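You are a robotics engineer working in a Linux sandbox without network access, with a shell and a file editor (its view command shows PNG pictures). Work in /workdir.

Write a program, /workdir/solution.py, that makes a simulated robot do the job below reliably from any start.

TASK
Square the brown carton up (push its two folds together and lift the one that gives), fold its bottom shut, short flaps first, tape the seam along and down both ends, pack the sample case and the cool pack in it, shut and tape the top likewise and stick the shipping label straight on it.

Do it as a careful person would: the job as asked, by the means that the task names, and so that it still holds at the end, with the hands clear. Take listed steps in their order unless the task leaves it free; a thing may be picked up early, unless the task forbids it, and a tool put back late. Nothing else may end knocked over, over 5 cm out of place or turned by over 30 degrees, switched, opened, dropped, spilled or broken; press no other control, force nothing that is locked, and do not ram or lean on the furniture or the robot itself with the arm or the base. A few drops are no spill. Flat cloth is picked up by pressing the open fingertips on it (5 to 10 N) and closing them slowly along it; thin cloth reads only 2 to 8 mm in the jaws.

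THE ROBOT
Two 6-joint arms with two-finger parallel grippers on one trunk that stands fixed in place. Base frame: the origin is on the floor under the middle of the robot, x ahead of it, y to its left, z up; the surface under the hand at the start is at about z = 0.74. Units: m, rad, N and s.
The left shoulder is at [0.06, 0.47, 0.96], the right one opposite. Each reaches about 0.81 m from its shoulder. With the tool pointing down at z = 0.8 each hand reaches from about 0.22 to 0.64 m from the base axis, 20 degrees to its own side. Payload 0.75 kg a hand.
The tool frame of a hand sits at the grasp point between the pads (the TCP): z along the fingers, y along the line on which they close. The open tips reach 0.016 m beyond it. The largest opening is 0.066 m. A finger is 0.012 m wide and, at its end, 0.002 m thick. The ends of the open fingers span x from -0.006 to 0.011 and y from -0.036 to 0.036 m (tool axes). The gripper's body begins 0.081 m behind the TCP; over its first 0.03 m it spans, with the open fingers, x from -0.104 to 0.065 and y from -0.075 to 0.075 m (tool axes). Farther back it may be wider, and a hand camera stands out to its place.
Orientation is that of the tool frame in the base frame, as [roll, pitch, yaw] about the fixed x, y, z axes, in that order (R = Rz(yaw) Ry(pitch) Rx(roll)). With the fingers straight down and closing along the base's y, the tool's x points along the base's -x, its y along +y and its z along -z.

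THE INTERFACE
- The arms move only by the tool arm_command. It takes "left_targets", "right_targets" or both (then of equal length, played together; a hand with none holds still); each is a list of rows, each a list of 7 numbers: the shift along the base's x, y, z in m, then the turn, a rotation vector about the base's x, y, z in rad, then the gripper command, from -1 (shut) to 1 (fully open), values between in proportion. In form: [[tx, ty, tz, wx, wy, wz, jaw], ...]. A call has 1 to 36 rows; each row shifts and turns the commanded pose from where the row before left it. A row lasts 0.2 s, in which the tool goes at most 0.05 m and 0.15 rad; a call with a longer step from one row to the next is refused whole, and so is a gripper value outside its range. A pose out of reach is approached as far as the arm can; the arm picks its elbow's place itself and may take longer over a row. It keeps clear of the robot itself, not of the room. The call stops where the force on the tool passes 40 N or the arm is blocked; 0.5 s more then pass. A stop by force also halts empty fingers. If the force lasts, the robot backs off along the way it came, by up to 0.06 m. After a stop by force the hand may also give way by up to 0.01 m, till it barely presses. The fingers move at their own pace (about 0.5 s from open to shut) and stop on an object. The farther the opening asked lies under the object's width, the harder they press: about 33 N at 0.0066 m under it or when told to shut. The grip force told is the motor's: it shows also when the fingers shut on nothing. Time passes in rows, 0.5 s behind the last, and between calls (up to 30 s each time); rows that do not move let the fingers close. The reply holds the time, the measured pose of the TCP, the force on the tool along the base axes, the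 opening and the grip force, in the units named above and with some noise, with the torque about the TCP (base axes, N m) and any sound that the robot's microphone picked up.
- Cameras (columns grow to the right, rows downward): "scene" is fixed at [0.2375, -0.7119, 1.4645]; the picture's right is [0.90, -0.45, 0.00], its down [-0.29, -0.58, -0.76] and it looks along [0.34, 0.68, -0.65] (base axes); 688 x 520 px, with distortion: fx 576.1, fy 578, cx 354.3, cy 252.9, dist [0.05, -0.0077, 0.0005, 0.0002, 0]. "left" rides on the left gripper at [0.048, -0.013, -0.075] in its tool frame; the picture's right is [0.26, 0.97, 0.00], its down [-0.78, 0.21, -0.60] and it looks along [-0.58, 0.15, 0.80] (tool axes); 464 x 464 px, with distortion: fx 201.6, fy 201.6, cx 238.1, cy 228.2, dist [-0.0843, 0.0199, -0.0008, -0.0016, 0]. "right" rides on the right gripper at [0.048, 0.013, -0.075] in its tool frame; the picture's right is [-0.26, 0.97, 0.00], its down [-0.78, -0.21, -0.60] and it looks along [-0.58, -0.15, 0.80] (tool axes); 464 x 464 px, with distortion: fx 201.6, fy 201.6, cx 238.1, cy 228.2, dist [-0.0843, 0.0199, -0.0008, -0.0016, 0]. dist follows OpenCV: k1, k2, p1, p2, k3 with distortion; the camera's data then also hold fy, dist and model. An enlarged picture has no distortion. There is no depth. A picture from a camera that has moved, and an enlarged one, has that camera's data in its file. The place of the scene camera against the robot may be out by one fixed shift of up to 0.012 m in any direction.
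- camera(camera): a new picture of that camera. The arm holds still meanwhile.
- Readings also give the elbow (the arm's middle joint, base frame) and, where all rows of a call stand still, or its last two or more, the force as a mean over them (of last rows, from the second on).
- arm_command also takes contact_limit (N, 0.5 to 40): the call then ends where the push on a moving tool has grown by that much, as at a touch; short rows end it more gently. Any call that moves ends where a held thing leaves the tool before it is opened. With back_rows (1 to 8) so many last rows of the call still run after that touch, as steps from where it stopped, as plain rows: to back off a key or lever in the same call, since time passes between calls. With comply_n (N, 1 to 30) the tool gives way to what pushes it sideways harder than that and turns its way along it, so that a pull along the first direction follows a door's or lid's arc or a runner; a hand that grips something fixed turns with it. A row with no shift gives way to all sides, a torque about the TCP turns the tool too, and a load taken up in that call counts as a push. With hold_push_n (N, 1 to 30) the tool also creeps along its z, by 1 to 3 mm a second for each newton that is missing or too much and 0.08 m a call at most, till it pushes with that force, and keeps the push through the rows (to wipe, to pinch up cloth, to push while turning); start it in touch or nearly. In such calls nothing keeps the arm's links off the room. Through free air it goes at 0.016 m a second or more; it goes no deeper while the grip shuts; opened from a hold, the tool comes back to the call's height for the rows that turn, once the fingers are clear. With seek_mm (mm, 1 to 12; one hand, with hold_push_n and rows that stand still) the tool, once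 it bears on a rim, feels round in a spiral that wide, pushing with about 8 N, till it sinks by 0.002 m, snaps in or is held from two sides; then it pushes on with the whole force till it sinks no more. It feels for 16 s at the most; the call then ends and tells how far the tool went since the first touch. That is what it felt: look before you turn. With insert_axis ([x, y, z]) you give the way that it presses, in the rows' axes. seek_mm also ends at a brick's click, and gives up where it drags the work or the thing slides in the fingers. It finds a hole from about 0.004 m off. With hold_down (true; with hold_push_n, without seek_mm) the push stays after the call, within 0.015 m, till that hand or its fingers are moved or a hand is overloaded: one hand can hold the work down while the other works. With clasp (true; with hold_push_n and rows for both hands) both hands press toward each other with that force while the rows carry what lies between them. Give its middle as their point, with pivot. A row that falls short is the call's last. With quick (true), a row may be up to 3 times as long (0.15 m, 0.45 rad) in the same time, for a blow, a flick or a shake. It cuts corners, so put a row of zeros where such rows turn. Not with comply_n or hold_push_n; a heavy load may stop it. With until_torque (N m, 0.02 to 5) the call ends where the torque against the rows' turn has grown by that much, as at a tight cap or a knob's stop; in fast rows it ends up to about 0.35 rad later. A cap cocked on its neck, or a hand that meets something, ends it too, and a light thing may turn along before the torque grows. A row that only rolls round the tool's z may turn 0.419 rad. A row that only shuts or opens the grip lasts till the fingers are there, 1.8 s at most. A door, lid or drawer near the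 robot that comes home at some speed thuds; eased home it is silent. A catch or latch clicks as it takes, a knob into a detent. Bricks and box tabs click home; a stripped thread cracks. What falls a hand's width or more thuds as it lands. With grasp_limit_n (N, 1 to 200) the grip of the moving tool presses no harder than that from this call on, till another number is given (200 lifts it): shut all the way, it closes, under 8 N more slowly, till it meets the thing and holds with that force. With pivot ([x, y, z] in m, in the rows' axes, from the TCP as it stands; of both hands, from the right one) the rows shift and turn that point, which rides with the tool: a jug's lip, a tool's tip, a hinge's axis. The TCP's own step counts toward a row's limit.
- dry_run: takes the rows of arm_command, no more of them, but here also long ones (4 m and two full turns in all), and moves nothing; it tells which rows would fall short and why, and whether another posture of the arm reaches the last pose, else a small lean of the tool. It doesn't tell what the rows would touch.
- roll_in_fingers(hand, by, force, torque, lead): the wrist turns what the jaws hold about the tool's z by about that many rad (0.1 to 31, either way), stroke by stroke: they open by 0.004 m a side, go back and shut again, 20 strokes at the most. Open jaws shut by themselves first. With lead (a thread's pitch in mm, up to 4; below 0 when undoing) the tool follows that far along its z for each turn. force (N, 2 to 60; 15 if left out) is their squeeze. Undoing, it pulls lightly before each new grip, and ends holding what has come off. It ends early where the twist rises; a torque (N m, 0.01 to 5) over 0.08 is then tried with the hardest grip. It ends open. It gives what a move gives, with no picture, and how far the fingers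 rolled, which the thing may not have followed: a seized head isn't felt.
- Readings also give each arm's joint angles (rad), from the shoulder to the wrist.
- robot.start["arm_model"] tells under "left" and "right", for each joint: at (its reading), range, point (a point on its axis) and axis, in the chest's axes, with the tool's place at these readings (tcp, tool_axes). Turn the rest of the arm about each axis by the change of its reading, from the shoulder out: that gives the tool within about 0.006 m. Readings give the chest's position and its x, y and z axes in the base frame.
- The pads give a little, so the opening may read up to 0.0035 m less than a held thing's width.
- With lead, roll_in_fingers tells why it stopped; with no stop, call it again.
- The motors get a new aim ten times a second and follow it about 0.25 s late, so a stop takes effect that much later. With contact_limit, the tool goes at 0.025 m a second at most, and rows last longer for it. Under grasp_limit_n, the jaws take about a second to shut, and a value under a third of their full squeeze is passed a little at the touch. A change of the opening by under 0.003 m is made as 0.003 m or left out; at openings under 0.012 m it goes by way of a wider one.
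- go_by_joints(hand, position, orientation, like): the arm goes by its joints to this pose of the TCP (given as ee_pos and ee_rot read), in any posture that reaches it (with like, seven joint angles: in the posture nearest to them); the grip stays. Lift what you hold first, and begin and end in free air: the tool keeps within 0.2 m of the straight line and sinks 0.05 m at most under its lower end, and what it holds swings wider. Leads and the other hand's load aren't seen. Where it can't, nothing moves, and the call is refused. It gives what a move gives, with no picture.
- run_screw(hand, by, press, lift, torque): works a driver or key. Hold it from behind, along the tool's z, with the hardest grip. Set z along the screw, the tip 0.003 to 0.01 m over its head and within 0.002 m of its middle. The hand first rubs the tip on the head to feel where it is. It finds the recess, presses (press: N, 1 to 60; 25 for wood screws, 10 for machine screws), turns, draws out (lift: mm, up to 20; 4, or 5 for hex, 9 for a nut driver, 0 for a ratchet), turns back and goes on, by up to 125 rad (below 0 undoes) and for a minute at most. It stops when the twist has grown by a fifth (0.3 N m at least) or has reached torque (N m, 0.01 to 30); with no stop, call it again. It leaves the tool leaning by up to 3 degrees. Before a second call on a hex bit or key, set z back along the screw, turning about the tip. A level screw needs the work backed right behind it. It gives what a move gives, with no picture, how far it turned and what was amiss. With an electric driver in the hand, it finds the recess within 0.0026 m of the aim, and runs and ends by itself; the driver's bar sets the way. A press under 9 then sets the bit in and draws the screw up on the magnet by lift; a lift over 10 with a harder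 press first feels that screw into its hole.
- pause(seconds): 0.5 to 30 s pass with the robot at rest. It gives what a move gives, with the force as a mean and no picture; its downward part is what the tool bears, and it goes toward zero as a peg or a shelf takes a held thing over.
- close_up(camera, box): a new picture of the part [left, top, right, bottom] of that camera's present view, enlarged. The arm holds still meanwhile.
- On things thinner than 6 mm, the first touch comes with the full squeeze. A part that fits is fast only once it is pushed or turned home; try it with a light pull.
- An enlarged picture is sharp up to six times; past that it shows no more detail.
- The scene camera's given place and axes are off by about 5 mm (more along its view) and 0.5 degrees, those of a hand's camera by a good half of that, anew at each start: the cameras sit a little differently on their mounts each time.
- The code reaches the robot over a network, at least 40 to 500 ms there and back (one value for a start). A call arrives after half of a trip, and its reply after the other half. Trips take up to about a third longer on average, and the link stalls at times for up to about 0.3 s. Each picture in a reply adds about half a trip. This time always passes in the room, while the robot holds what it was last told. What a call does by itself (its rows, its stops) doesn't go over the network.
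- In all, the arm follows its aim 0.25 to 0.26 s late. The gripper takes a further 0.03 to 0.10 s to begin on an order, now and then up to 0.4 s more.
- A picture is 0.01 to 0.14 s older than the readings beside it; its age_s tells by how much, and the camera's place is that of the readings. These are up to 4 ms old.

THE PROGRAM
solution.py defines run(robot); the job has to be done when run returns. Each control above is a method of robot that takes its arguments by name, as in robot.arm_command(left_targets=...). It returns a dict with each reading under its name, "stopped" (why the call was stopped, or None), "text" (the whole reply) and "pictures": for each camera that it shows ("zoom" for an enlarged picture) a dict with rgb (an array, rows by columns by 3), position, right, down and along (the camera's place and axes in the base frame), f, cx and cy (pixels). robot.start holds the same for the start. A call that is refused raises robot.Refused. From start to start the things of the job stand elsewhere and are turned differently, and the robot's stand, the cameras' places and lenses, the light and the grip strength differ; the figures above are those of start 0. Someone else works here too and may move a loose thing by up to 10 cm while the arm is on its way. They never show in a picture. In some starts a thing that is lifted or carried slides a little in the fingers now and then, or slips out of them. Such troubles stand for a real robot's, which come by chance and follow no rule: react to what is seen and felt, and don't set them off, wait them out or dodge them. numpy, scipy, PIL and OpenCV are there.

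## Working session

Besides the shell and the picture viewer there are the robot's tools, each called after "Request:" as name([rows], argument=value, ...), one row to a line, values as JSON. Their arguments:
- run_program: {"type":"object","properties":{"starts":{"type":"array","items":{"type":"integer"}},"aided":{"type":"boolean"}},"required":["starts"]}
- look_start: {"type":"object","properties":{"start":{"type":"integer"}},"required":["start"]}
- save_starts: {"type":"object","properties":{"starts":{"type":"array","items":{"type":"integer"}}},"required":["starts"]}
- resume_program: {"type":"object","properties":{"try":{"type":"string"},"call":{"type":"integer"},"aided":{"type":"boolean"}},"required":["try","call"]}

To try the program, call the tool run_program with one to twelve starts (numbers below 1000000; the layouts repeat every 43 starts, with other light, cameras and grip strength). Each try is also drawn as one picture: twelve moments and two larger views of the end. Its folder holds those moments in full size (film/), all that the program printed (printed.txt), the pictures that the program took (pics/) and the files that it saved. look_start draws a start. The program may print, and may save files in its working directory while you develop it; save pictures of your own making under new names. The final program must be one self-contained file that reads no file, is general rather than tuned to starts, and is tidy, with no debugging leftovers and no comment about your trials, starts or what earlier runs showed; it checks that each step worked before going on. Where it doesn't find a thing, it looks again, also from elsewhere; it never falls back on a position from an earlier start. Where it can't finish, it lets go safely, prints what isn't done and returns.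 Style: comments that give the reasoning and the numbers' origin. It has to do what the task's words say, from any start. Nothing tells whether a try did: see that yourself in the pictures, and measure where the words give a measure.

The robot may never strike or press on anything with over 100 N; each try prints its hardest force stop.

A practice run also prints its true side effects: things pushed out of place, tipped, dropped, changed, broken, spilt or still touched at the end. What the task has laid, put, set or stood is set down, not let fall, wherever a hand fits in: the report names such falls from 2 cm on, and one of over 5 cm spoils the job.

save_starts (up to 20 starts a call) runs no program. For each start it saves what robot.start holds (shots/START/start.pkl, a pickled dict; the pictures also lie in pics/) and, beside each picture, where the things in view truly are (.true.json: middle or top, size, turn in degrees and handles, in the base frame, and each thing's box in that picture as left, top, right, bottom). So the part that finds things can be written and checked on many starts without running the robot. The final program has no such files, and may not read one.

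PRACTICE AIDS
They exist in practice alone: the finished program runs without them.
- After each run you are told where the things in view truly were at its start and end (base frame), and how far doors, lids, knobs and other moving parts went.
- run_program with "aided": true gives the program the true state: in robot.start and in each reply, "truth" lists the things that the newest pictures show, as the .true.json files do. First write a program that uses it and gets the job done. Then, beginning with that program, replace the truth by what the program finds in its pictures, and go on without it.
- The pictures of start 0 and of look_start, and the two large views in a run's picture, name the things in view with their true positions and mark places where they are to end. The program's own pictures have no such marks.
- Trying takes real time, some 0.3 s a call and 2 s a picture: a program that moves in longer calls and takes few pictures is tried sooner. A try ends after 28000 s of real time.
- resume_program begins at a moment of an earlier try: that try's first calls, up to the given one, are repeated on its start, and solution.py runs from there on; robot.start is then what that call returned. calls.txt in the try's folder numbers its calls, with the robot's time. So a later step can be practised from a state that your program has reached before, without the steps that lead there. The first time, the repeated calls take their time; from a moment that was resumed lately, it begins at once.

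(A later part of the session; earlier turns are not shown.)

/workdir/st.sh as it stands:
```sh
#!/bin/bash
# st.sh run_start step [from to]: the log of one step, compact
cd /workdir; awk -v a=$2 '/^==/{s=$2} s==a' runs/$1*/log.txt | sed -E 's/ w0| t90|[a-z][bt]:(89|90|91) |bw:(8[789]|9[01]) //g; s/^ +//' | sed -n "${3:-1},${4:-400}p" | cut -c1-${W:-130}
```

View /workdir/pics/s.png

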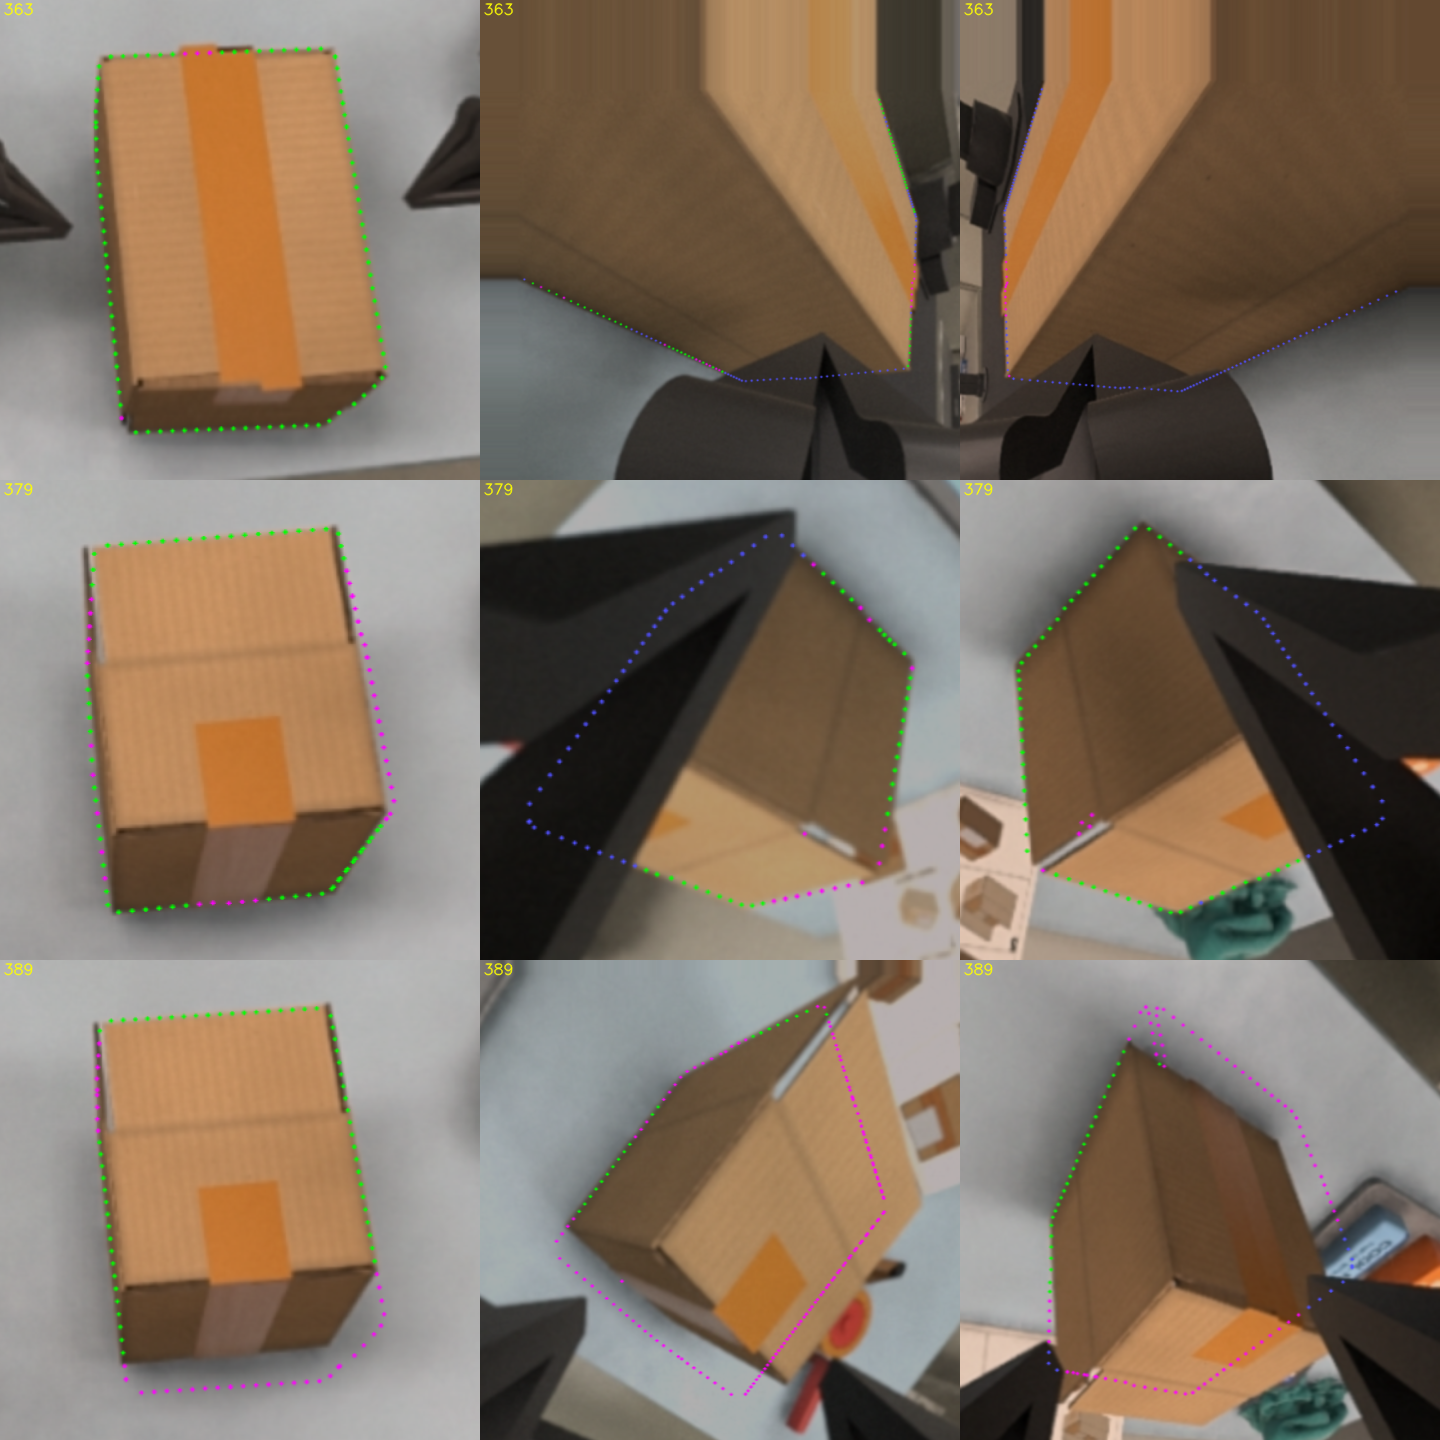

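```bash
cd /workdir && cat src/70_tape.py
```

```text
# ---------------------------------------------------------------- taping
# The gun stands on its edge in the plane of the seam and is drawn toward the robot: up the far wall, along the top,
# down the near wall. Its slope is the angle by which the handle leans from the upright toward the robot.

# Whenever it slips, its weight swings it the same way out of its plane, so it is taken askew the other way.
GUN_PLANE = lean(0, 0, -1)
GUN_GRASP = Pose(V(-0.040, -0.017, -0.003), GUN_PLANE @ ry(rad(9)), SHUT)
# How far it may slip in the fingers (tool axes): anyhow, and at work, where it keeps to its plane.
GUN_SLIP = (0.005, 0.0005, 0.003, 0.02, 0.1, 0.12)
GUN_CREEP = (0.005, 0.0005, 0.001, 0.01, 0.006, 0.12)
GUN_SPOT = placed(0.45, -0.47, Gun.level, 0)        # straight ahead of the right shoulder
ROLLER = 0.0124
WALL = LENGTH / 2 + BOARD + ROLLER      # where the roller's axis is when it touches a short wall
TOP = BOARD / 2 + ROLLER                # and when it touches the shut long flaps
# The gun's slope at each short wall. With less, the shoulder cannot lift it at the far one, and the blade scrapes the near one.
SLOPE = {FAR: 0, NEAR: 55}
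DROP = 0.044            # how far down the short walls the roller goes; the tape reaches 1 cm farther, as in the leaflet


def standing_up(lying, turn):
    """Poses that stand the gun on its edge while its nose rests on the table; lifted flat, it pivots in the fingers.
    It keeps leaning to its plate, to land on that if it slips. A turn about the nose keeps the wrist off its limit."""
    nose, roller = Gun.roller - 0.029 * Z, drum(*Gun.roller[:2], 0.012, -0.029, 0.026)
    poses = [Pose(lying @ nose - R @ nose, R) for f in np.linspace(0, 1, 7)
             for R in [lying.R @ rz(rad(turn * f)) @ ry(rad(40 * f)) @ rx(rad(72 * f))]]
    return [pose.but(shift=(TABLE - (pose @ roller)[:, 2].min()) * Z) for pose in poses]


def gun_ways(lying, grasp):
    return {turn: [pose @ grasp for pose in poses + [poses[-1].but(shift=0.1 * Z)]]
            for turn in (0, -15, -30, -45, -60) for poses in [standing_up(lying, turn)]}


def towing_grasps():
    """Across either end of the lying gun's handle, leaning sideways and along it as far as the table and the roll allow.
    Else the shut fingers press on the roll's hub."""
    for roll, tilt, u, side in product((0, 20, -20, 30, -30, 38, -38), (0, 35, -16), (-0.057, -0.125), (-1, 1)):
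        R = rx(rad(roll)) @ lean(tilt, 0, side)
        yield Pose(V(u, -0.017, 0) - 0.004 * R[:, 2], R, jaw_for(0.048))
    for tilt, azimuth in product((25, 45), range(0, 360, 30)):
        yield touching(V(0.037, 0.009, 0.029), Z, lean(tilt, azimuth, -1))


class Taping(Packing):
    gun_place = None        # where the gun belongs, while it is away from there
    bias = ZERO             # where the roller is reckoned to be less where it is, in the axes of the rim

    def hold_gun(self, grasp, lifted):
        self.hold('right', self.gun, grasp, 3.0 if lifted else 2.0, 0.03 * X if lifted else grasp.p, Gun.roller)

    def towing_routes(self, goal):
        """Poses 4 cm apart that take the lying gun past the other things: straight, or along the table first."""
        here = self.gun.pose
        outline = V(*[middle + V(a, b, 0) * half for middle, half in Gun.boxes for a, b in product((-1, 0, 1), repeat=2)])
        lanes = {here.p[0], max(here.p[0] - 0.08, goal.p[0])}
        routes = [[here, goal]] + [[here] + [Pose(p, here.R) for p in (V(x, *goal.p[1:]), goal.p)] + [goal] for x in lanes]
        routes = [[pose for a, b in zip(route, route[1:]) for pose in dense([a, b], int(apart(a, b) / 0.04) + 1)[1:]] for route in routes]
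        brushes = [np.maximum(0, 0.015 - self.gaps([(pose @ outline, np.zeros(len(outline))) for pose in route], [self.gun])).sum()
                   for route in routes]
        return [route for route, brush in zip(routes, brushes) if brush < min(brushes) + 0.01]

    def tow_gun(self):
        """Dropped, the gun may roll to where it cannot be stood up. It is slid back, each time as far as one grip allows."""
        gun, goal = self.gun, self.gun_place or GUN_SPOT
        for _ in range(5):
            if apart(gun.pose, goal) < 0.035:
                return
            for (share, enough), route in product(((1, 0.05), (0.7, 0.05), (0.4, 0), (0.15, TIGHT)), self.towing_routes(goal)):
                part = route[:1 + int(share * len(route))]
                way = max(([take.but(shift=-0.045 * take.R[:, 2]), take] + [gun.pose.inv() @ pose @ take for pose in part[::-2][::-1]]
                           for take in towing_grasps()), key=lambda way: min(self.room_at('right', gun, [way]), 0.12))
                margin, q = self.rate('right', [gun.pose @ pose for pose in way], [gun])
                if margin > enough:
                    break
            else:
                raise Trouble('the tape gun lies out of reach')
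            back, take = way[:2]
            self.travel('right', gun.pose @ back, q)
            self.confirm(gun, ('right', 'scene'))
            self.settle(dict(right=gun.pose @ back))
            self.ease('right', gun.pose @ take)
            self.grip('right', SHUT, 20)
            if take.jaw != SHUT and self.width('right') < 0.015:
                raise Trouble("the tape gun's handle is not between the fingers")
            hold = take.but(push=-12 * Z) if take.jaw == SHUT else take.but(shift=0.002 * Z, jaw=SHUT)
            self.bear(dict(right=[pose @ hold for pose in [gun.pose] + part]), 5, jam=0.04)
            gun.put(part[-1])
            self.move(dict(right=gun.pose @ take))
            self.move(dict(right=gun.pose @ back), step=0.015)
            self.find(gun, ('right', 'scene'))
        raise Trouble('the tape gun cannot be got back to its place')

    def take_gun(self):
        gun, take = self.gun, GUN_GRASP.but(jaw=jaw_for(0.05))

        def ways():
            return {turn: [take.but(shift=0.1 * Z), take] + [gun.pose.inv() @ pose for pose in way[::2] + way[-1:]]
                    for turn, way in gun_ways(gun.pose, GUN_GRASP).items()}

        if self.gun_place:      # it has left the hand
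            self.find(gun)
        if self.room_at('right', gun, ways().values(), 1) < TIGHT or self.gun_place and apart(gun.pose, self.gun_place) > 0.1:
            self.tow_gun()
        turn = self.approach(gun, lambda: gun.pose, ('right', 'scene'), bend=1, right=ways())['right']
        self.settle(dict(right=gun.pose @ take.but(shift=0.05 * Z)))
        self.confirm(gun, ('right', 'scene'))
        self.ease('right', gun.pose @ take)
        self.grip('right', SHUT)
        self.check_grip('right', gun)
        self.gun_place, way = self.gun_place or gun.pose, gun_ways(gun.pose, GUN_GRASP)[turn]
        self.hold_gun(GUN_GRASP, False)
        self.move(dict(right=way[:-1]), step=0.02, turn=0.08)
        self.hold_gun(GUN_GRASP, True)
        self.move(dict(right=way[-2].but(shift=0.04 * Z)))
        self.check_gun(GUN_SLIP)

    def check_gun(self, spread):
        if not self.measure_held('right', spread) or abs(rotvec(GUN_PLANE.T @ self.arm['right'].held[1].R)[1]) > rad(16):
            raise Trouble('the tape gun has slipped out of its plane')

    def carry_low(self, end):
        """The deeper the gun falls, the farther it rolls. So it comes down as close beside the carton as there is room,
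        and goes the rest of the way just over the table."""
        beside = (self.carton.pose.p + V(0.04, -0.16, 0) - end @ self.arm['right'].point) * V(1, 1, 0)
        for share in (1, 0.8, 0.6, 0.3, 0):
            low = end.but(shift=share * beside)
            way = [low.but(shift=(self.carton.rim.p[2] - TABLE - 0.015) * Z), low, end]
            margin, q = self.rate('right', way)
            if margin > 0.1 and self.gaps([self.cloud('right', self.arm['right'].solve(low, q), SHUT)]) > 0.018:
                break
        self.travel('right', way[0], q)
        self.move(dict(right=way[1:]), step=0.04)

    def return_gun(self):
        gun, arm = self.gun, self.arm['right']
        if self.gun_place and not arm.held:
            self.find(gun)
            self.tow_gun()
        if self.gun_place and arm.held:
            self.measure_held('right', GUN_SLIP)
            ways = gun_ways(self.gun_place, arm.held[1])
            turn = max(ways, key=lambda turn: min(self.rate('right', ways[turn][::-2])[0], 0.15))
            self.carry_low(ways[turn][-2].but(shift=0.04 * Z))
            self.measure_held('right', GUN_SLIP)
            way = gun_ways(self.gun_place, arm.held[1])[turn][-2::-1]
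            self.settle(dict(right=way[0].but(shift=0.02 * Z)))
            self.move(dict(right=way[0]), step=0.005)
            self.hold_gun(arm.held[1], False)
            self.move(dict(right=way[1:]), step=0.02, turn=0.08)
            # Relieved of its weight it comes straight in the fingers again, so it is looked at anew and slid home.
            self.measure_held('right', GUN_SLIP)
            self.settle(dict(right=self.gun_place @ arm.held[1]), 0.004, step=0.01, turn=0.06)
            self.release('right', 0.055)
            gun.put(self.gun_place)
            self.move(dict(right=self.goal('right').but(shift=0.1 * Z)))
            self.find(gun, ('right', 'scene'))
            if apart(gun.pose, self.gun_place) > 0.035:
                raise Trouble('the tape gun is not back in its place')
        self.gun_place = None

    def gun_at(self, x, z, slope, push=(0, 0), twist=0):
        """The tool's pose for the roller's axis at (x, z) from the rim, twisted on about the grip by some degrees.
        A gun that has slipped out of its plane is turned back into it as far as the wrist allows."""
        arm, rim = self.arm['right'], self.carton.rim
        seam = placed(*(rim @ (V(x, 0, z) + self.bias)), np.clip(rim.yaw, rad(-5), 0))
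        gun, slip = seam.R @ ry(-rad(slope)) @ np.column_stack([-Z, X, -Y]), rotvec(arm.held[1].R @ GUN_PLANE.T)
        for share in (1, 0.66, 0.33, 0):
            R = gun @ rot(slip * V(share, share, 1)) @ GUN_PLANE
            pose = Pose(seam.p - R @ (arm.held[1].inv() @ Gun.roller), rot(seam.R @ Y * rad(twist)) @ R, SHUT,
                        seam.R @ V(push[0], 0, push[1]))
            if arm.follow([pose], arm.q)[1] > 0.04:
                break
        return pose

    def wall_force(self, wall, idle):
        """How hard the roller presses on a short wall, from the wrist's torque and the roller's lever below the grip."""
        arm = self.arm['right']
        return OUTWARD[wall][0] * (idle - self.twist('right')) / -(self.gun_at(0, 0, SLOPE[wall]).R @ arm.point)[2]

    def find_wall(self, wall, z):
        """Bring the roller up to a short wall, see how the gun has yielded, and reckon from where the roller is then.
        A weak grip may yield all the way without the touch showing. Tells the idle torque."""
        end, arm, torques = OUTWARD[wall][0], self.arm['right'], []
        self.settle(dict(right=self.gun_at(end * (WALL + 0.015), z, SLOPE[wall])), step=0.008)
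        for gap in np.arange(0.012, -0.013, -0.003):
            self.move(dict(right=self.gun_at(end * (WALL + gap), z, SLOPE[wall])))
            torques.append(self.twist('right'))
            if self.wall_force(wall, np.median(torques)) > 0.9:
                break
        self.check_gun(GUN_CREEP)
        self.bias = V((self.carton.rim.inv() @ self.read('right') @ arm.point)[0] - end * WALL, *self.bias[1:])
        return np.median(torques)

    def roll_on_wall(self, wall, heights):
        """Press the roller on a short wall and roll through the heights. The tape takes from 4 N on, and the handle
        gives in the fingers by up to 25 degrees, so the hand twists on until the roller presses with 5 N. The soft arm
        is kept in its place meanwhile, and with it the roller. Tells the least force, and the last twist and shift."""
        end, idle, twist, shift, forces, paying_out = OUTWARD[wall][0], self.find_wall(wall, heights[0]), 0, ZERO, [], False
        for z in heights:
            for push in [5] * 2 if forces else [2, 4] + [5] * 10:
                pose = self.gun_at(end * WALL, z, SLOPE[wall], (-end * push, 0), end * twist)
                self.move(dict(right=pose.but(shift=shift)), step=0.005, turn=0.06)
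                shift = np.clip(shift + 0.7 * (pose.p - self.read('right').p), -0.012, 0.012)
                force, paying_out = self.wall_force(wall, idle), paying_out or self.heard('rip')
                if force > 4.9 or twist >= 28:
                    break
                if force < 1.5 and twist > 7:
                    raise Trouble('the roller has come off the wall')
                twist += 1.5 if push < 5 or forces else 3
            forces.append(force)
        if not paying_out:
            raise Trouble('no tape is heard coming off the roll')
        return min(forces), end * twist, shift

    def roll_on_top(self, stops, level):
        """A millimetre makes 2 N here, so the level is taken from where the hand comes to rest. The push bends
        the arm 4 mm to the right."""
        for last, x in zip(stops[:1] + stops, stops):
            pose = self.gun_at(x, level, 3, (0, -10)).but(shift=0.004 * Y)
            self.move(dict(right=pose), step=0.008)
            level += self.read('right').p[2] - pose.p[2]
            if abs(level - TOP) > 0.012 or last - x > 0.025 and not self.heard('rip'):
                raise Trouble('the roller lays no tape on the seam')
        return level

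    def run_tape(self):
        carton, at = self.carton, self.gun_at
        tilt = 48 if carton.stance == 'legs' else 42

        def over_seam(azimuth, z, force=0):
            return tip_at(V(-0.078, 0, z + 0.006 * np.sin(rad(tilt))), lean(tilt, azimuth), OPEN, -force * Z)

        def straddle(z, force=0):
            return carton.rim @ over_seam(azimuth, z, force)

        def beside(z, force=0, y=0.05):
            return carton.rim @ tip_at(V(0.02, y, z + 0.0045), lean(48, -75, -1), SHUT, -force * Z)

        def go(step, **ways):
            self.move(ways, step=step, turn=0.06)

        # With a finger on each, the left hand holds the long flaps shut and the carton in its place. It points
        # along the seam as nearly as the arm's length allows.
        ways = {a: [over_seam(a, 0.1).but(shift=0.03 * Y), over_seam(a, 0.055), over_seam(a, 0)] for a in (-28, -32, -36, -40)}
        azimuth = max(ways, key=lambda a: min(self.rate('left', [carton.rim @ pose for pose in ways[a]], [carton])[0], 0.03))
        self.approach(carton, lambda: carton.rim, ('scene', 'left'), left={azimuth: ways[azimuth]})
        self.settle(dict(left=straddle(0.055)))
        go(0.005, left=[straddle(z, force) for z, force in ((0.025, 3), (0.012, 6), (0.003, 8), (0.002, 14))])
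        if self.read('left').p[2] > self.goal('left').p[2] + 0.008:
            raise Trouble('the long flaps do not shut')
        carton.expect(upper=(90, 1))
        self.confirm(carton, ('scene', 'left'))
        go(0.005, left=self.goal('left').but(push=carton.rim.R @ V(3, 0, -14)))

        # The hanging gun sags by 4 mm less than the arm's model says, and it swings some 5 mm to the left on the far wall.
        self.bias = V(0, -0.005, -0.004)
        way = [at(0.145, -0.04, 0).but(shift=-0.1 * Y), at(0.14, -0.05, 0), at(WALL, -0.05, 0, twist=20), at(WALL, 0, 0, twist=20),
               at(0.1, TOP, 0), at(-0.1, TOP, 3), at(-0.13, TOP, 55), at(-0.125, -0.06, 55, twist=-20), at(-WALL, -0.06, 28)]
        self.travel('right', way[0], self.rate('right', way, [carton])[1])
        self.settle(dict(right=at(0.142, -DROP, 0)), step=0.015)
        self.check_gun(GUN_SLIP)
        far, _, _ = self.roll_on_wall(FAR, np.linspace(-DROP, -0.006, 4))

        # The roller cannot climb round an edge under load, so it is lifted round.
        go(0.005, right=[at(WALL, -0.003, 0), at(WALL, TOP + 0.008, 0)], left=self.goal('left').but(push=-14 * Z))
        self.check_gun(GUN_SLIP)
        self.bias = self.bias * V(1, 0, 1)
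        self.settle(dict(right=at(0.093, TOP + 0.008, 0)))
        level = self.roll_on_top((0.093, 0.093, 0.09, 0.06, 0.03, 0, -0.035), TOP)

        # The tape holds the flaps now; the left hand makes way and holds the carton from the side.
        self.move(dict(left=[straddle(0.002), straddle(0.04), straddle(0.08).but(shift=0.14 * Y, jaw=SHUT)]))
        way = [beside(0.08, y=0.13), beside(0.02), beside(0)]
        self.travel('left', way[0], self.rate('left', way, [carton])[1])
        self.settle(dict(left=way[1]))
        go(0.005, left=[beside(0.002), beside(0.002, 16)])
        level = self.roll_on_top((-0.07, -0.097), level)
        go(0.005, right=[at(-0.097, level, 3), at(-0.102, level + 0.006, 3)])
        self.bias = self.bias + (level - TOP) * Z
        go(0.03, right=[at(-0.115, TOP + 0.008, 35), at(-0.133, TOP, 55)])
        self.check_gun(GUN_CREEP)
        near, twist, shift = self.roll_on_wall(NEAR, np.linspace(-0.012, -DROP, 4))

        # Raising the handle brings the blade against the wall.
        for slope in (42, 36, 30, 25, 20):
            go(0.03, right=at(-WALL, -DROP, slope, (3, 0), twist + 2).but(shift=shift))
            if self.heard('snap'):
                break
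        go(0.015, right=at(-0.15, -0.05, 30))
        if min(far, near) < 4.2:
            raise Trouble('the tape has not been pressed on the end walls')

    def tape_seam(self):
        if self.arm['right'].held:      # a run that went wrong may have wrenched it in the fingers
            self.return_gun()
        self.bring(self.on_table(BENCH), 0.018, 6)
        self.take_gun()
        self.run_tape()
        self.let_go()
        # Without tape the long flaps spring back to 50 degrees.
        self.carton.expect(upper=(90, (0.5, 0.5, 10, 10)))
        self.find(self.carton, ('scene', 'left'))
        if self.carton.upper[LEFT:].min() < 70:
            raise Trouble('the tape does not hold the flaps')
        self.carton.expect(upper=(90, 0.5))

    def lacks_tape(self, wall):
        """Look at the upper 4 cm of a short wall, in four bands. On tape, log(R/G) is 0.14 or more above that of the card
        on both sides of it; the card itself varies by 0.05 at most."""
        rim, end = self.carton.rim, OUTWARD[wall][0]
        middle = V(end * (LENGTH / 2 + BOARD), 0, -0.024)
        for distance, tilt, azimuth, roll in product((0.14, 0.2), (40, 30), (140, 125) if wall == FAR else (0, 25), (90, -90, 0)):
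            pose = gaze(rim @ middle, distance, lean(tilt, azimuth) @ rz(rad(roll)))
            margin, q = self.rate('right', [pose])
            if margin > 0.1 and self.gaps([self.cloud('right', q, OPEN)]) > 0.015:
                break
        else:
            raise Trouble('the hand has no room to look at the end wall')
        self.travel('right', pose, q)
        view = self.view('right')
        spots = V(*[(0, y + dy, z + dz) for z, y, dy, dz in product(
            (0.012, 0.004, -0.004, -0.012), (-0.044, 0, 0.044), np.linspace(-0.008, 0.008, 9), np.linspace(-0.003, 0.003, 5))])
        u, v = np.clip(view.project(rim @ (middle + spots))[0], 0, view.size - 1).astype(int).T
        R, G, B = view.rgb[v, u].reshape(4, 3, -1, 3).mean(2).T
        tint, on_carton = np.log(R / G), (np.log(R / B) > 0.45).all(0)
        return (on_carton & (tint[1] - tint[::2].max(0) < 0.07)).any()

    def check_tape(self):
        """If an end wall has stayed bare, the seam is taped once more."""
        if self.arm['right'].held:
            self.return_gun()
        for mended in (False, True):
            self.find(self.carton, ('scene', 'left'))
            bare = self.lacks_tape(FAR) or self.lacks_tape(NEAR)
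            self.rest('right')
            if not bare:
                return
            if not mended:
                self.tape_seam()
                self.return_gun()
        raise Trouble('an end wall is bare')
```

```bash
cd /workdir && W=175 ./st.sh 110_start3100 14 | grep -v MISSED | head -90
```

```text
== 14 tape the top (call 728, t 1097, real 1316)
[732] saw tape gun rs 0.92/145 [524 -475] -15 e[-5 -2 0] -0.3
approach {'r': (-15, 25)}
[733] mv |r[480 -481 813] e[-1 -1 -3] F[1 0 2] w50 C[393 -213 792] y176 bt:53 ft:53 
[734] mv |r[479 -481 815] e[-2 0 -1] F[-1 1 -2] w50 C[393 -213 792] y176 bt:53 ft:53 
[735] mv |r[482 -480 816] e[1 0 0] F[1 0 -3] w50 C[393 -213 792] y176 bt:53 ft:53 
[737] saw tape gun rs 0.87/180 [525 -474] -15 e[-4 -1 0] -0.4
[738] mv |r[484 -480 808] e[3 0 2] F[2 -1 2] w50 C[393 -213 792] y176 bt:53 ft:53 
[739] mv |r[483 -480 799] e[2 0 2] F[1 -1 3] w50 C[393 -213 792] y176 bt:53 ft:53 
[740] mv |r[483 -479 788] e[2 1 2] F[2 -1 2] w50 C[393 -213 792] y176 bt:53 ft:53 
[741] mv |r[483 -479 778] e[2 1 2] F[0 0 1] w50 C[393 -213 792] y176 bt:53 ft:53 
[742] mv |r[483 -479 767] e[1 1 1] F[0 0 3] w50 C[393 -213 792] y176 bt:53 ft:53 
[743] mv |r[483 -479 767] e[1 1 1] F[0 1 3] w50 C[393 -213 792] y176 bt:53 ft:53 
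[744] mv |r[483 -479 767] e[1 1 1] F[-2 0 4] w50 C[393 -213 792] y176 bt:53 ft:53 
[745] mv |r[480 -479 765] e[-2 1 -1] F[2 0 0] w50 C[393 -213 792] y176 bt:53 ft:53 
[746] mv |r[480 -479 765] e[-2 0 -1] F[-2 1 1] w22 C[393 -213 792] y176 bt:53 ft:53 
[747] mv est[276 -427 -86] s45 true[282 -421 -89] s45 o-18/-20 T-0.05 w22 
[748] mv est[275 -428 -45] s44 true[282 -420 -48] s45 o-18/-20 T0.28 w22 
[749] held 0.84/109 d[-6 0 1] [0 1 0] est[280 -424 -51] s44 true[282 -420 -48] s45 o-18/-19 T0.28 w22
[752] saw carton sl 0.97/232 [392 -140] -4 [93 86 86 52 52] e[-2 -1 0] -0.0 | bt:53 ft:53 
approach {'l': (-28, 20)}
[753] mv |l[307 -127 914] e[1 1 1] F[-2 8 -1] w66 C[393 -213 792] y176 bt:53 ft:53 
[754] mv |l[307 -128 915] e[1 0 1] F[-1 6 1] w66 C[393 -213 792] y176 bt:53 ft:53 
[755] mv |l[305 -129 913] e[0 -1 -1] F[0 2 1] w66 C[393 -213 792] y176 bt:53 ft:53 
[756] mv |l[297 -129 859] e[-9 -1 -2] F[-2 4 20] w66 C[393 -213 792] y176 ft:53 
[758] saw carton sl 0.98/166 [392 -139] -4 [93 90 90 90 90] e[-3 0 0] -0.1 | ft:53 
[759] mv |l[296 -129 859] e[-9 -1 -1] F[-4 1 21] w65 C[393 -213 792] y176 ft:53 
[761] mv est[145 -6 -46] s0 true[145 -4 -44] s1 o-0/0 T0.07 w22 
[762] mv est[144 -6 -49] s0 true[142 -3 -47] s0 o0/0 T0.07 w22 
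[763] mv est[138 -4 -51] s-1 true[139 -2 -49] s-1 o-0/-0 T0.05 w22 
[764] held 0.95/110 d[0 0 0] [0 0 0] est[137 -3 -51] s-1 true[139 -2 -49] s-1 o-0/0 T0.05 w22
[765] mv est[135 -3 -47] s-0 true[135 0 -44] s0 o0/0 T0.10 w22 
[766] mv est[133 -3 -47] s0 true[135 0 -45] s1 o0/0 T0.09 w22 
[767] mv est[139 -5 -49] s0 true[142 -4 -46] s1 o-0/0 T0.05 w22 
[768] mv est[135 -7 -48] s-0 true[137 -5 -46] s1 o-0/-0 T0.08 w22 
[769] mv est[133 -7 -48] s0 true[133 -4 -45] s0 o0/-0 T0.04 w22 
[770] mv est[131 -8 -48] s0 true[131 -5 -46] s0 o0/-0 T0.11 w22 
[771] mv est[128 -6 -48] s0 true[129 -5 -47] s1 o-0/0 T0.08 w22 
[772] mv est[125 -7 -48] s0 true[125 -4 -46] s0 o0/0 T0.05 w22 
[773] mv est[122 -6 -48] s0 true[120 -3 -46] s0 o0/0 T0.04 w22 
[774] mv est[122 -7 -49] s1 true[122 -4 -46] s1 o1/0 T-0.08 w22 
[775] mv est[122 -7 -48] s2 true[122 -5 -47] s2 o1/0 T-0.15 w22 
[776] held 0.94/115 d[0 0 0] [0 0 0] est[122 -7 -49] s2 true[122 -5 -47] s2 o1/0 T-0.15 w22
[776] FOUND idle0.05 est[122 -7 -49] s2 true[122 -5 -47] s2 o1/0 T-0.15 w22
[777] mv est[122 -5 -50] s-0 true[123 -3 -47] s0 o0/0 T-0.12 w22 
[778] mv est[117 -6 -52] s-1 true[120 -4 -51] s-0 o-0/-0 T-0.61 w22 
[779] mv est[111 -5 -44] s-3 true[120 -1 -45] s0 o0/-1 T-0.65 w22 
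[780] mv est[102 -6 -42] s-6 true[121 -1 -45] s0 o0/-0 T-0.70 w23 rip
[781] mv est[95 -5 -40] s-8 true[119 1 -44] s-0 o1/-0 T-0.72 w23 
[782] mv est[88 -6 -38] s-11 true[120 3 -46] s-0 o2/-0 T-0.80 w24 
[783] mv est[83 -7 -37] s-13 true[120 3 -48] s-1 o2/-0 T-0.88 w24 
[784] mv est[81 -8 -23] s-13 true[121 5 -35] s-0 o3/-0 T-0.84 w25 rip
[785] mv est[77 -8 -21] s-14 true[121 5 -35] s-1 o3/-0 T-0.94 w25 
[786] mv est[75 -5 -9] s-15 true[120 8 -24] s-1 o3/-0 T-0.85 w25 
[787] mv est[73 -5 -6] s-16 true[122 10 -22] s0 o4/-0 T-0.97 w26 
[788] mv est[71 -5 6] s-16 true[120 10 -11] s-1 o4/-0 T-0.93 w26 rip
[788] WALL 4.9 tw18 sh[-1 1 3] rips3 b[1 -5 -4] est[71 -5 6] s-16 true[120 10 -11] s-1 o4/-0 T-0.93 w26
[789] mv est[125 -6 19] s0 true[129 13 14] s2 o5/-0 T0.10 w22 
[790] held 0.94/110 d[-8 0 0] [0 5 -1] est[129 12 11] s2 true[129 13 14] s2 o5/5 T0.10 w22
[791] mv est[97 0 19] s0 true[94 4 18] s-0 o1/0 T0.18 w22 
[792] mv est[94 -2 17] s-0 true[89 2 16] s-1 o1/-0 T0.07 w22 
[793] mv est[97 0 14] s3 true[91 2 13] s2 o0/-0 T0.44 w22 
[794] mv est[97 0 14] s3 true[91 1 13] s2 o-0/-0 T0.38 w22 
[795] mv est[96 0 14] s4 true[90 3 14] s3 o0/-1 T0.20 w22 
[796] mv est[74 -2 14] s6 true[70 1 13] s5 o1/-0 T-0.04 w22 
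Could not tape the top: the roller lays no tape on the seam.
RETRY 796 [0.24 0.2  0.2  0.09]
[796]  |l[297 -129 858] e[-8 -1 -2] F[-2 1 22] w65 |r[480 -146 1055] e[3 -5 0] F[6 1 8] w22 C[393 -213 792] y176 ft:43 
[798] heard: snap
[806] saw carton slrl 0.71/186 [393 -139] -4 [93 90 90 90 90] e[-2 -1 0] -0.5 | bt:53 ft:42 lt:88 rt:88 
[806] saw carton slrl 0.80/235 [393 -140] -4 [93 90 91 53 92] e[-2 -1 0] -0.4 | bt:53 ft:42 lt:88 rt:88 
[806] saw carton slrl 0.79/233 [393 -140] -4 [93 90 91 53 92] e[-2 -1 0] -0.4 | bt:53 ft:42 lt:88 rt:88 
[806] saw carton slrl 0.84/261 [393 -140] -5 [93 90 91 53 43] e[-2 -1 0] -0.5 | bt:53 ft:42 lt:88 rt:88 
[807] held 0.90/123 d[-6 0 -1] [0 2 1] est[72 0 146] s6 true[73 0 150] s6 o1/1 T0.10 w22
[809] mv est[288 -430 -43] s49 true[289 -428 -39] s50 o-8/-8 T0.30 w22 
[810] held 0.90/107 d[-1 0 0] [0 0 0] est[290 -429 -43] s50 true[289 -428 -39] s50 o-8/-8 T0.30 w22
[811] mv est[287 -428 -67] s49 true[286 -428 -62] s49 o-8/-8 T0.29 w22 
[812] mv est[286 -426 -68] s49 true[285 -426 -64] s49 o-8/-8 T0.27 w22 
[813] mv est[290 -428 -58] s50 true[289 -427 -54] s50 o-9/-9 T0.27 w22 
[814] mv est[290 -428 -78] s50 true[288 -426 -75] s49 o-8/-8 T0.31 w22 
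[815] mv est[291 -392 -68] s90 true[289 -391 -75] s87 o-9/-9 T0.02 w22 
[816] held 0.99/120 d[0 0 0] [0 3 0] est[291 -392 -79] s87 true[290 -389 -76] s87 o-8/-9 T0.02 w22
[817] mv est[288 -394 -72] s89 true[287 -389 -73] s88 o-8/-9 T0.03 w22 
[818] mv |r[462 -474 773] e[0 0 6] F[2 0 -2] w55 C[393 -213 792] y176 bt:53 ft:42 lt:88 rt:88 
[819] mv |r[462 -474 872] e[0 1 5] F[0 0 -3] w55 C[393 -213 792] y176 bt:53 ft:42 lt:88 rt:88 
[821] saw tape gun rs 0.91/166 [519 -471] -14 e[-5 -3 0] -0.1
[824] saw tape gun rs 0.93/145 [519 -470] -14 e[-5 -2 0] -0.3
approach {'r': (-15, 25)}
[825] mv |r[476 -475 815] e[0 2 -1] F[1 0 1] w50 C[393 -213 792] y176 bt:53 ft:42 lt:88 rt:88 
[826] mv |r[476 -476 814] e[0 1 -2] F[3 0 -1] w50 C[393 -213 792] y176 bt:53 ft:42 lt:88 rt:88 
```

```bash
cd /workdir && W=150 ./st.sh 110_start3100 14 | grep -v MISSED | sed -n '112,215p' | grep -v 'mv |' | sed -E 's/C\[.*//' 
```

```text
[852] mv est[144 -5 -46] s0 true[143 -3 -45] s0 o0/0 T0.06 w22 
[853] mv est[144 -5 -48] s0 true[145 -3 -47] s1 o1/0 T0.11 w22 
[854] held 0.95/115 d[0 0 0] [0 0 0] est[144 -5 -48] s0 true[145 -3 -47] s1 o1/0 T0.11 w22
[855] mv est[136 -6 -48] s-0 true[136 -5 -47] s0 o-0/-0 T0.10 w22 
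[856] mv est[133 -7 -48] s-0 true[133 -6 -47] s0 o-0/-0 T0.08 w22 
[857] mv est[130 -6 -48] s-0 true[130 -7 -47] s0 o-1/-0 T0.10 w22 
[858] mv est[127 -7 -48] s-0 true[127 -6 -47] s0 o-0/-0 T0.10 w22 
[859] mv est[124 -7 -48] s-0 true[123 -6 -47] s0 o-0/-0 T0.09 w22 
[860] mv est[121 -7 -49] s-0 true[123 -6 -48] s1 o-0/-0 T0.03 w22 
[861] mv est[122 -8 -49] s1 true[122 -6 -48] s1 o0/0 T-0.10 w22 
[862] held 0.96/115 d[0 0 0] [0 0 0] est[122 -7 -49] s1 true[122 -6 -48] s1 o0/-0 T-0.10 w22
[862] FOUND idle0.09 est[122 -7 -49] s1 true[122 -6 -48] s1 o0/-0 T-0.10 w22
[863] mv est[121 -6 -49] s0 true[122 -4 -49] s1 o0/0 T-0.19 w22 
[864] mv est[117 -4 -49] s-1 true[120 -3 -49] s0 o-0/-0 T-0.52 w22 
[865] mv est[110 -4 -48] s-3 true[121 -3 -49] s0 o-0/-0 T-0.59 w22 
[866] mv est[103 -5 -45] s-5 true[122 1 -50] s1 o1/-0 T-0.64 w23 rip
[867] mv est[94 -6 -41] s-8 true[123 2 -49] s1 o2/-1 T-0.69 w24 
[868] mv est[88 -8 -37] s-11 true[122 5 -50] s0 o3/-0 T-0.81 w24 
[869] mv est[83 -8 -36] s-13 true[121 7 -49] s-1 o4/-1 T-0.90 w24 
[870] mv est[80 -8 -23] s-14 true[122 6 -38] s0 o4/-0 T-0.82 w25 
[871] mv est[78 -9 -21] s-14 true[123 7 -37] s0 o4/-1 T-0.97 w25 rip
[872] mv est[76 -6 -7] s-15 true[123 11 -26] s1 o4/-0 T-0.88 w25 
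[873] mv est[75 -6 4] s-15 true[121 12 -13] s0 o4/-1 T-0.85 w25 rip
[873] WALL 5.1 tw16 sh[1 1 4] rips3 b[1 -5 -4] est[75 -6 4] s-15 true[121 12 -13] s0 o4/-1 T-0.85 w25
[874] mv est[122 -7 19] s-0 true[127 14 14] s2 o6/-0 T0.11 w22 
[875] held 0.96/109 d[-7 0 0] [0 6 -1] est[126 15 12] s2 true[127 14 14] s2 o6/6 T0.11 w22
[876] mv est[95 -1 19] s0 true[95 1 20] s1 o0/0 T0.05 w22 
[877] mv est[93 -3 17] s-0 true[93 -3 18] s0 o-1/-0 T0.11 w22 
[878] mv est[95 2 21] s0 true[93 6 21] s0 o1/0 T0.05 w22 
[879] mv est[99 2 13] s4 true[95 4 13] s3 o1/-0 T0.25 w22 
[880] mv est[98 3 13] s4 true[96 7 13] s4 o1/-0 T0.19 w22 
[881] mv est[99 2 13] s5 true[93 5 14] s4 o1/-0 T0.10 w22 
[882] mv est[72 4 13] s6 true[67 6 13] s5 o1/0 T0.01 w22 
Could not tape the top: the roller lays no tape on the seam.
RETRY 882 [0.24 0.2  0.21 0.08]
[882]  |l[296 -129 859] e[-8 -2 -1] F[-3 3 21] w66 |r[477 -142 1052] e[2 -1 0] F[5 1 8] w22 
[884] heard: snap
[892] saw carton slrl 0.70/174 0.70/175 [392 -140] -4 [92 90 90 90 90] e[-3 -1 0] -0.4 | bt:53 ft:46 lt:88 rt:88 
[892] saw carton slrl 0.85/263 [392 -139] -4 [92 90 91 50 47] e[-3 -1 0] -0.4 | bt:53 ft:46 lt:88 rt:88 
[893] held 0.86/113 d[-3 0 0] [0 1 1] est[71 12 150] s6 true[71 11 153] s6 o1/2 T0.13 w22
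STOP 895 stopped in row 12 (right hand): the held thing left the tool; the commanded pose is now the measured one
Could not tape the top: stopped in row 12 (right hand): the held thing left the tool; the commanded pose is now the measured one.
RETRY 895 [0.25 0.25 0.25 0.25]
[895]  |l[311 174 1040] e[0 0 0] F[0 0 -1] w66 |r[519 -541 955] e[0 0 0] F[1 -1 -1] 
[908] saw carton slrlr 0.87/384 [393 -140] -5 [93 90 92 52 46] e[-2 -2 0] -0.5 | bt:53 ft:46 lt:88 rt:88 
[908] saw carton slrlr 0.87/386 [393 -141] -4 [93 90 92 52 46] e[-2 -2 0] -0.5 | bt:53 ft:46 lt:88 rt:88 
[908] saw carton slrlr 0.87/384 [394 -141] -4 [93 90 92 52 46] e[-1 -2 0] -0.5 | bt:53 ft:46 lt:88 rt:88 
[908] saw carton slrlr 0.88/385 [394 -141] -4 [93 90 92 52 46] e[-1 -2 0] -0.5 | bt:53 ft:46 lt:88 rt:88 
MOVED tape gun [-21 -78]
Could not tape the top: the tape gun is not to be found.
RETRY 952 [-0.6  -0.6   0.25  0.25]
[952]  |l[312 174 1037] e[0 -1 1] F[-1 2 1] w66 |r[309 -356 1037] e[0 0 0] F[0 0 -2] w66 
[962] saw carton slrlr 0.89/390 [394 -140] -4 [92 90 95 52 46] e[-1 -2 0] -0.4 | bt:53 ft:46 lt:88 rt:88 
[962] saw carton slrlr 0.89/389 [394 -140] -4 [92 90 95 52 46] e[-1 -2 0] -0.4 | bt:53 ft:46 lt:88 rt:88 
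[962] saw carton slrlr 0.89/389 [395 -140] -4 [92 90 95 52 46] e[0 -2 0] -0.4 | bt:53 ft:46 lt:88 rt:88 
[962] saw carton slrlr 0.89/390 [395 -140] -4 [92 90 95 52 46] e[0 -2 0] -0.4 | bt:53 ft:46 lt:88 rt:88 
JUMP tape gun [-158 41]
[969] saw tape gun r 0.46/59 0.95/57 [361 -429] 137 e[-137 119 2] -3.1
[995] heard: thud, thud
Could not tape the top: the tape gun is not to be found.
RETRY 1039 [-0.6  -0.6   0.25  0.25]
[1039]  |l[311 172 1038] e[2 -1 1] F[-2 2 -1] w66 |r[308 -356 1038] e[0 0 0] F[1 0 -3] w66 
[1049] saw carton slrlr 0.89/380 [395 -141] -4 [92 90 98 52 46] e[0 -2 0] -0.4 | bt:53 ft:46 lt:88 rt:88 
[1049] saw carton slrlr 0.89/379 [395 -141] -4 [92 90 98 52 46] e[0 -2 0] -0.4 | bt:53 ft:46 lt:88 rt:88 
[1049] saw carton slrlr 0.89/378 [395 -141] -4 [92 90 98 52 46] e[0 -2 0] -0.4 | bt:53 ft:46 lt:88 rt:88 
[1049] saw carton slrlr 0.89/377 [395 -141] -4 [92 90 98 52 46] e[0 -2 0] -0.5 | bt:53 ft:46 lt:88 rt:88 
TROUBLE 1093 gave up [-0.6  -0.6  -0.6  -0.6   0.25  0.25]
[1093]  |l[311 174 1037] e[1 -1 2] F[-1 1 -1] w66 |r[309 -356 1038] e[0 0 0] F[1 1 -2] w66 
```

```bash
cd /workdir && cat src/20_motion.py | sed -n 95,295p; cat dev/debug.py | head -5 >/dev/null; grep -n "def est\|est\[" dev/debug.py | head
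```

```text
            q = self.solve(pose, q)
            qs.append(q)
        qs = np.array(qs)
        return qs, min((qs - Q_LOW).min(), (Q_HIGH - qs).min(), np.abs(qs[:, 4]).min() - 0.15)

    def bend(self, q, push):
        """How far the soft joints give way under the arm's weight, its load and a push."""
        pose, points, axes = self.chain(q)

        def torque(at, force):
            return (np.cross(at - points, force) * axes).sum(1)

        weight, where = self.load
        return (SAG * torque(points[4] + 0.08 * pose.R[:, 2], Z)
                + GIVE * (torque(pose @ self.point, push) + torque(pose @ where, weight * Z)))

    def stiffness(self):
        """Force per shift at the point that the hand pushes with."""
        _, points, axes = self.chain(self.q)
        J = np.cross(axes, self.goal @ self.point - points).T
        return np.linalg.inv(J * GIVE @ J.T)

    def aim(self, q, drag, push):
        """The pose to command so that the joints come to rest at q while the hand pushes as asked."""
        bend = self.bend(q, push)
        return self.chain(q + bend + (FRICTION + LOAD_FRICTION * np.abs(bend)) * drag)[0]


class Rig:
    """Moves the hands through true, absolute poses."""

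    def __init__(self, robot):
        self.robot, self.reply = robot, robot.start
        self.arm = {h: Arm(h) for h in HANDS}
        for h, arm in self.arm.items():
            arm.q = self.joints(h)
            arm.command = arm.goal = self.raw(h).but(jaw=OPEN)

    def call(self, name, **args):
        try:
            reply = getattr(self.robot, name)(**args)
        except self.robot.Refused as refusal:
            raise Trouble('%s was refused: %s' % (name, refusal)) from None
        if 'left_ee_pos' in reply:
            self.reply = reply
        return reply

    def raw(self, h):
        return Pose(self.reply[h + '_ee_pos'], Rotation.from_euler('xyz', self.reply[h + '_ee_rot']).as_matrix())

    def read(self, h):
        return self.arm[h].tool(self.joints(h))

    def joints(self, h):
        return np.delete(self.reply[h + '_joint angles'], 2)

    def twist(self, h):
        return V(*self.reply[h + '_wrist_torque']) @ self.raw(h).R[:, 2]

    def width(self, h):
        return self.reply[h + '_grip_width']

    def heard(self, sound):
        return bool(re.search('heard:.*' + sound, self.reply['text']))

    def goal(self, h):
        return self.arm[h].goal

    def move(self, ways, step=0.03, turn=0.11, **options):
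        """Each hand goes through its list of poses, the hands in step with each other."""
        ways = {h: [w] if isinstance(w, Pose) else list(w) for h, w in ways.items()}
        paths = {h: [self.goal(h)] for h in ways}
        for i in range(max(map(len, ways.values()))):
            legs = {}
            for h, way in ways.items():
                a, b = paths[h][-1], way[min(i, len(way) - 1)]
                legs[h] = a, b if b.jaw is not None else b.but(jaw=a.jaw)
            rows = max(max(norm(b.p - a.p) / step, norm(rotvec(b.R @ a.R.T)) / turn, norm(b.push - a.push) / 3)
                       for a, b in legs.values())
            rows = max(1, int(np.ceil(rows - 1e-6)))
            for h, (a, b) in legs.items():
                paths[h] += [a.toward(b, k / rows) for k in range(1, rows + 1)]
        plans = {h: self.plan(self.arm[h], path[1:]) for h, path in paths.items()}
        done, count = 0, len(next(iter(paths.values()))) - 1
        while done < count:
            reply = self.call('arm_command', **options,
                              **{h + '_targets': [s[0] for s in plan[done + 1:done + 37]] for h, plan in plans.items()})
            why = reply['stopped'] or ' '.join(line for line in reply['text'].split('\n') if 'out of reach' in line)
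            row = re.search(r'row (\d+)', why)
            done = min(count, done + (int(row[1]) if row else 36))
            for h, plan in plans.items():
                arm = self.arm[h]
                _, arm.command, arm.goal, arm.q, arm.drag = plan[done]
            if 'measured one' in why:
                # Both commands have been reset to where the hands were, and the arms have sagged from there.
                for arm in self.arm.values():
                    arm.drag = -np.sign(arm.bend(arm.q, ZERO))
                self.trim(*HANDS)
            elif reply['stopped']:
                self.trim(*plans)
            # Card that slides off a fingertip counts as a held thing lost, too.
            if 'left the tool' in why and not any(self.arm[h].held for h in ways):
                return self.move({h: path[done:] for h, path in paths.items()}, step, turn, **options)
            # A row that falls short ends the call, but a near miss does no harm.
            shortfalls = re.findall(r'short by ([\d.]+) m and ([\d.]+) rad', why)
            if reply['stopped'] or any(float(m) > 0.012 or float(a) > 0.1 for m, a in shortfalls):
                raise Trouble(why)

    @staticmethod
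    def plan(arm, path):
        q, drag, command = arm.q, arm.drag, arm.command
        plan = [(None, command, arm.goal, q, drag)]
        for pose in path:
            before, q = q, arm.solve(pose, q)
            drag = np.clip(drag + (q - before) / 0.004, -1, 1)
            aim = arm.aim(q, drag, pose.push)
            shift, turn = aim.p - command.p, rotvec(aim.R @ command.R.T)
            shift *= min(1, 0.0499 / (norm(shift) + 1e-9))
            turn *= min(1, 0.1499 / (norm(turn) + 1e-9))
            command = Pose(command.p + shift, rot(turn) @ command.R)
            plan.append(([*map(float, shift), *map(float, turn), float(pose.jaw)], command, pose, q, drag))
        return plan

    def trim(self, *hands):
        """Take the hand as being just where it was meant to be. Rows are relative, so the moves that follow
        make up for whatever it was off by."""
        for h in hands:
            arm = self.arm[h]
            arm.goal = self.read(h).but(jaw=arm.goal.jaw, push=ZERO)
            arm.q = arm.solve(arm.goal, self.joints(h))
            arm.command = arm.aim(arm.q, arm.drag, ZERO)

    def settle(self, targets, within=0.0015, **options):
        """Move through free air, and correct what the readings show to be left over."""
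        self.move(targets, **options)
        ends = {h: w if isinstance(w, Pose) else w[-1] for h, w in targets.items()}
        for _ in range(2):
            off = {h: end for h, end in ends.items() if norm(self.read(h).p - end.p) > within}
            if not off:
                break
            self.trim(*off)
            self.move(off)

    def bear(self, ways, most, jam=0.022):
        """Follow paths against a load that is not well known: after each leg the hands push harder or less hard,
        by what they lag, up to most newtons on top of what was planned. Gives up where a hand lags as if jammed."""
        extra = {h: ZERO for h in ways}
        for legs in zip(*ways.values()):
            self.move({h: leg.but(push=leg.push + extra[h]) for h, leg in zip(ways, legs)}, step=0.008)
            for h, leg in zip(ways, legs):
                arm = self.arm[h]
                lag = leg @ arm.point - self.read(h) @ arm.point
                if norm(lag) > jam:
                    raise Trouble('the %s hand is held up' % h)
                extra[h] = extra[h] + 0.6 * arm.stiffness() @ lag
                extra[h] *= min(1, most / (norm(extra[h]) + 1e-9))

    def ease(self, h, pose):
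        """Go where the way should be free, in legs so short that running into something presses only lightly."""
        start = self.goal(h)
        self.bear({h: dense([start, pose], int(norm(pose.p - start.p) / 0.012) + 1)[1:]}, 0, jam=0.008)
        self.settle({h: pose})

    def feel(self, poses):
        """Come down on what lies within a centimetre of where each pose expects it, and tell how much higher it lies.
        The force is too uncertain to show a light touch, but the fingertips no longer follow."""
        heights, sinking = {h: np.inf for h in poses}, list(poses)
        for z in np.arange(0.006, -0.015, -0.0025):
            self.move({h: poses[h].but(shift=z * Z) for h in sinking}, step=0.004)
            before, heights = heights, {h: (self.read(h) @ (TIP * Z) - poses[h] @ (TIP * Z))[2] for h in poses}
            sinking = [h for h in sinking if before[h] - heights[h] > 0.0005 or heights[h] < z + 0.001]
            if not sinking:
                return heights
        raise Trouble('the %s hand does not come down on anything' % sinking[0])

    def swing(self, h, qs, jaw):
        """Go through free air by a close series of joint angles. Rows cannot take the wrist through its straight
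        position, so the robot's own joint move is used for that stretch."""
        arm, way = self.arm[h], []
        for q in qs:
            if abs(q[4]) < 0.2 and q is not qs[-1]:
                continue
            if q[4] * (way[-1] if way else arm.q)[4] > 0:
                way.append(q)
                continue
            if way:
                self.move({h: [arm.tool(w).but(jaw=jaw) for w in way]}, step=0.048, turn=0.145)
            raw, way = arm.chain(q)[0], []
            self.call('go_by_joints', hand=h, position=raw.p.tolist(), like=np.insert(q, 2, 0).tolist(),
                      orientation=Rotation.from_matrix(raw.R).as_euler('xyz').tolist())
            arm.q, arm.command, arm.goal, arm.drag = q, raw, arm.tool(q).but(jaw=arm.goal.jaw), np.zeros(6)
        self.move({h: [arm.tool(w).but(jaw=jaw) for w in way or [arm.q]]}, step=0.048, turn=0.145)

    def grip(self, h, jaw, most=200):
        """A row that only moves the fingers lasts until they are there."""
        self.move({h: self.goal(h).but(jaw=jaw)}, grasp_limit_n=most)

    def pause(self, seconds):
        self.call('pause', seconds=seconds)
```

```bash
cd /workdir && cat dev/pp.py; python3 dev/pp.py 110_start3100 3 520 751 757 758 790 799 802
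```

```text
"""pp.py RUN cols width n n n : sheet of the pictures taken by these calls (or the next one after)"""
exec(open('/workdir/dev/lib.py').read())
r=sys.argv[1]; N=[(m,k['camera']) for m,name,k,_ in hist(r) if name in('camera','close_up')]; ns=[]
for a in sys.argv[4:]:
    ns.append(next(m for m,c in N if m>=int(a.rstrip('slr')) and (a[-1].isdigit() or c[0]==a[-1])))
sheet([np.array(Image.open(pic_file(r,n)).convert('RGB')) for n in ns],int(sys.argv[2]),int(sys.argv[3]),ns)
```

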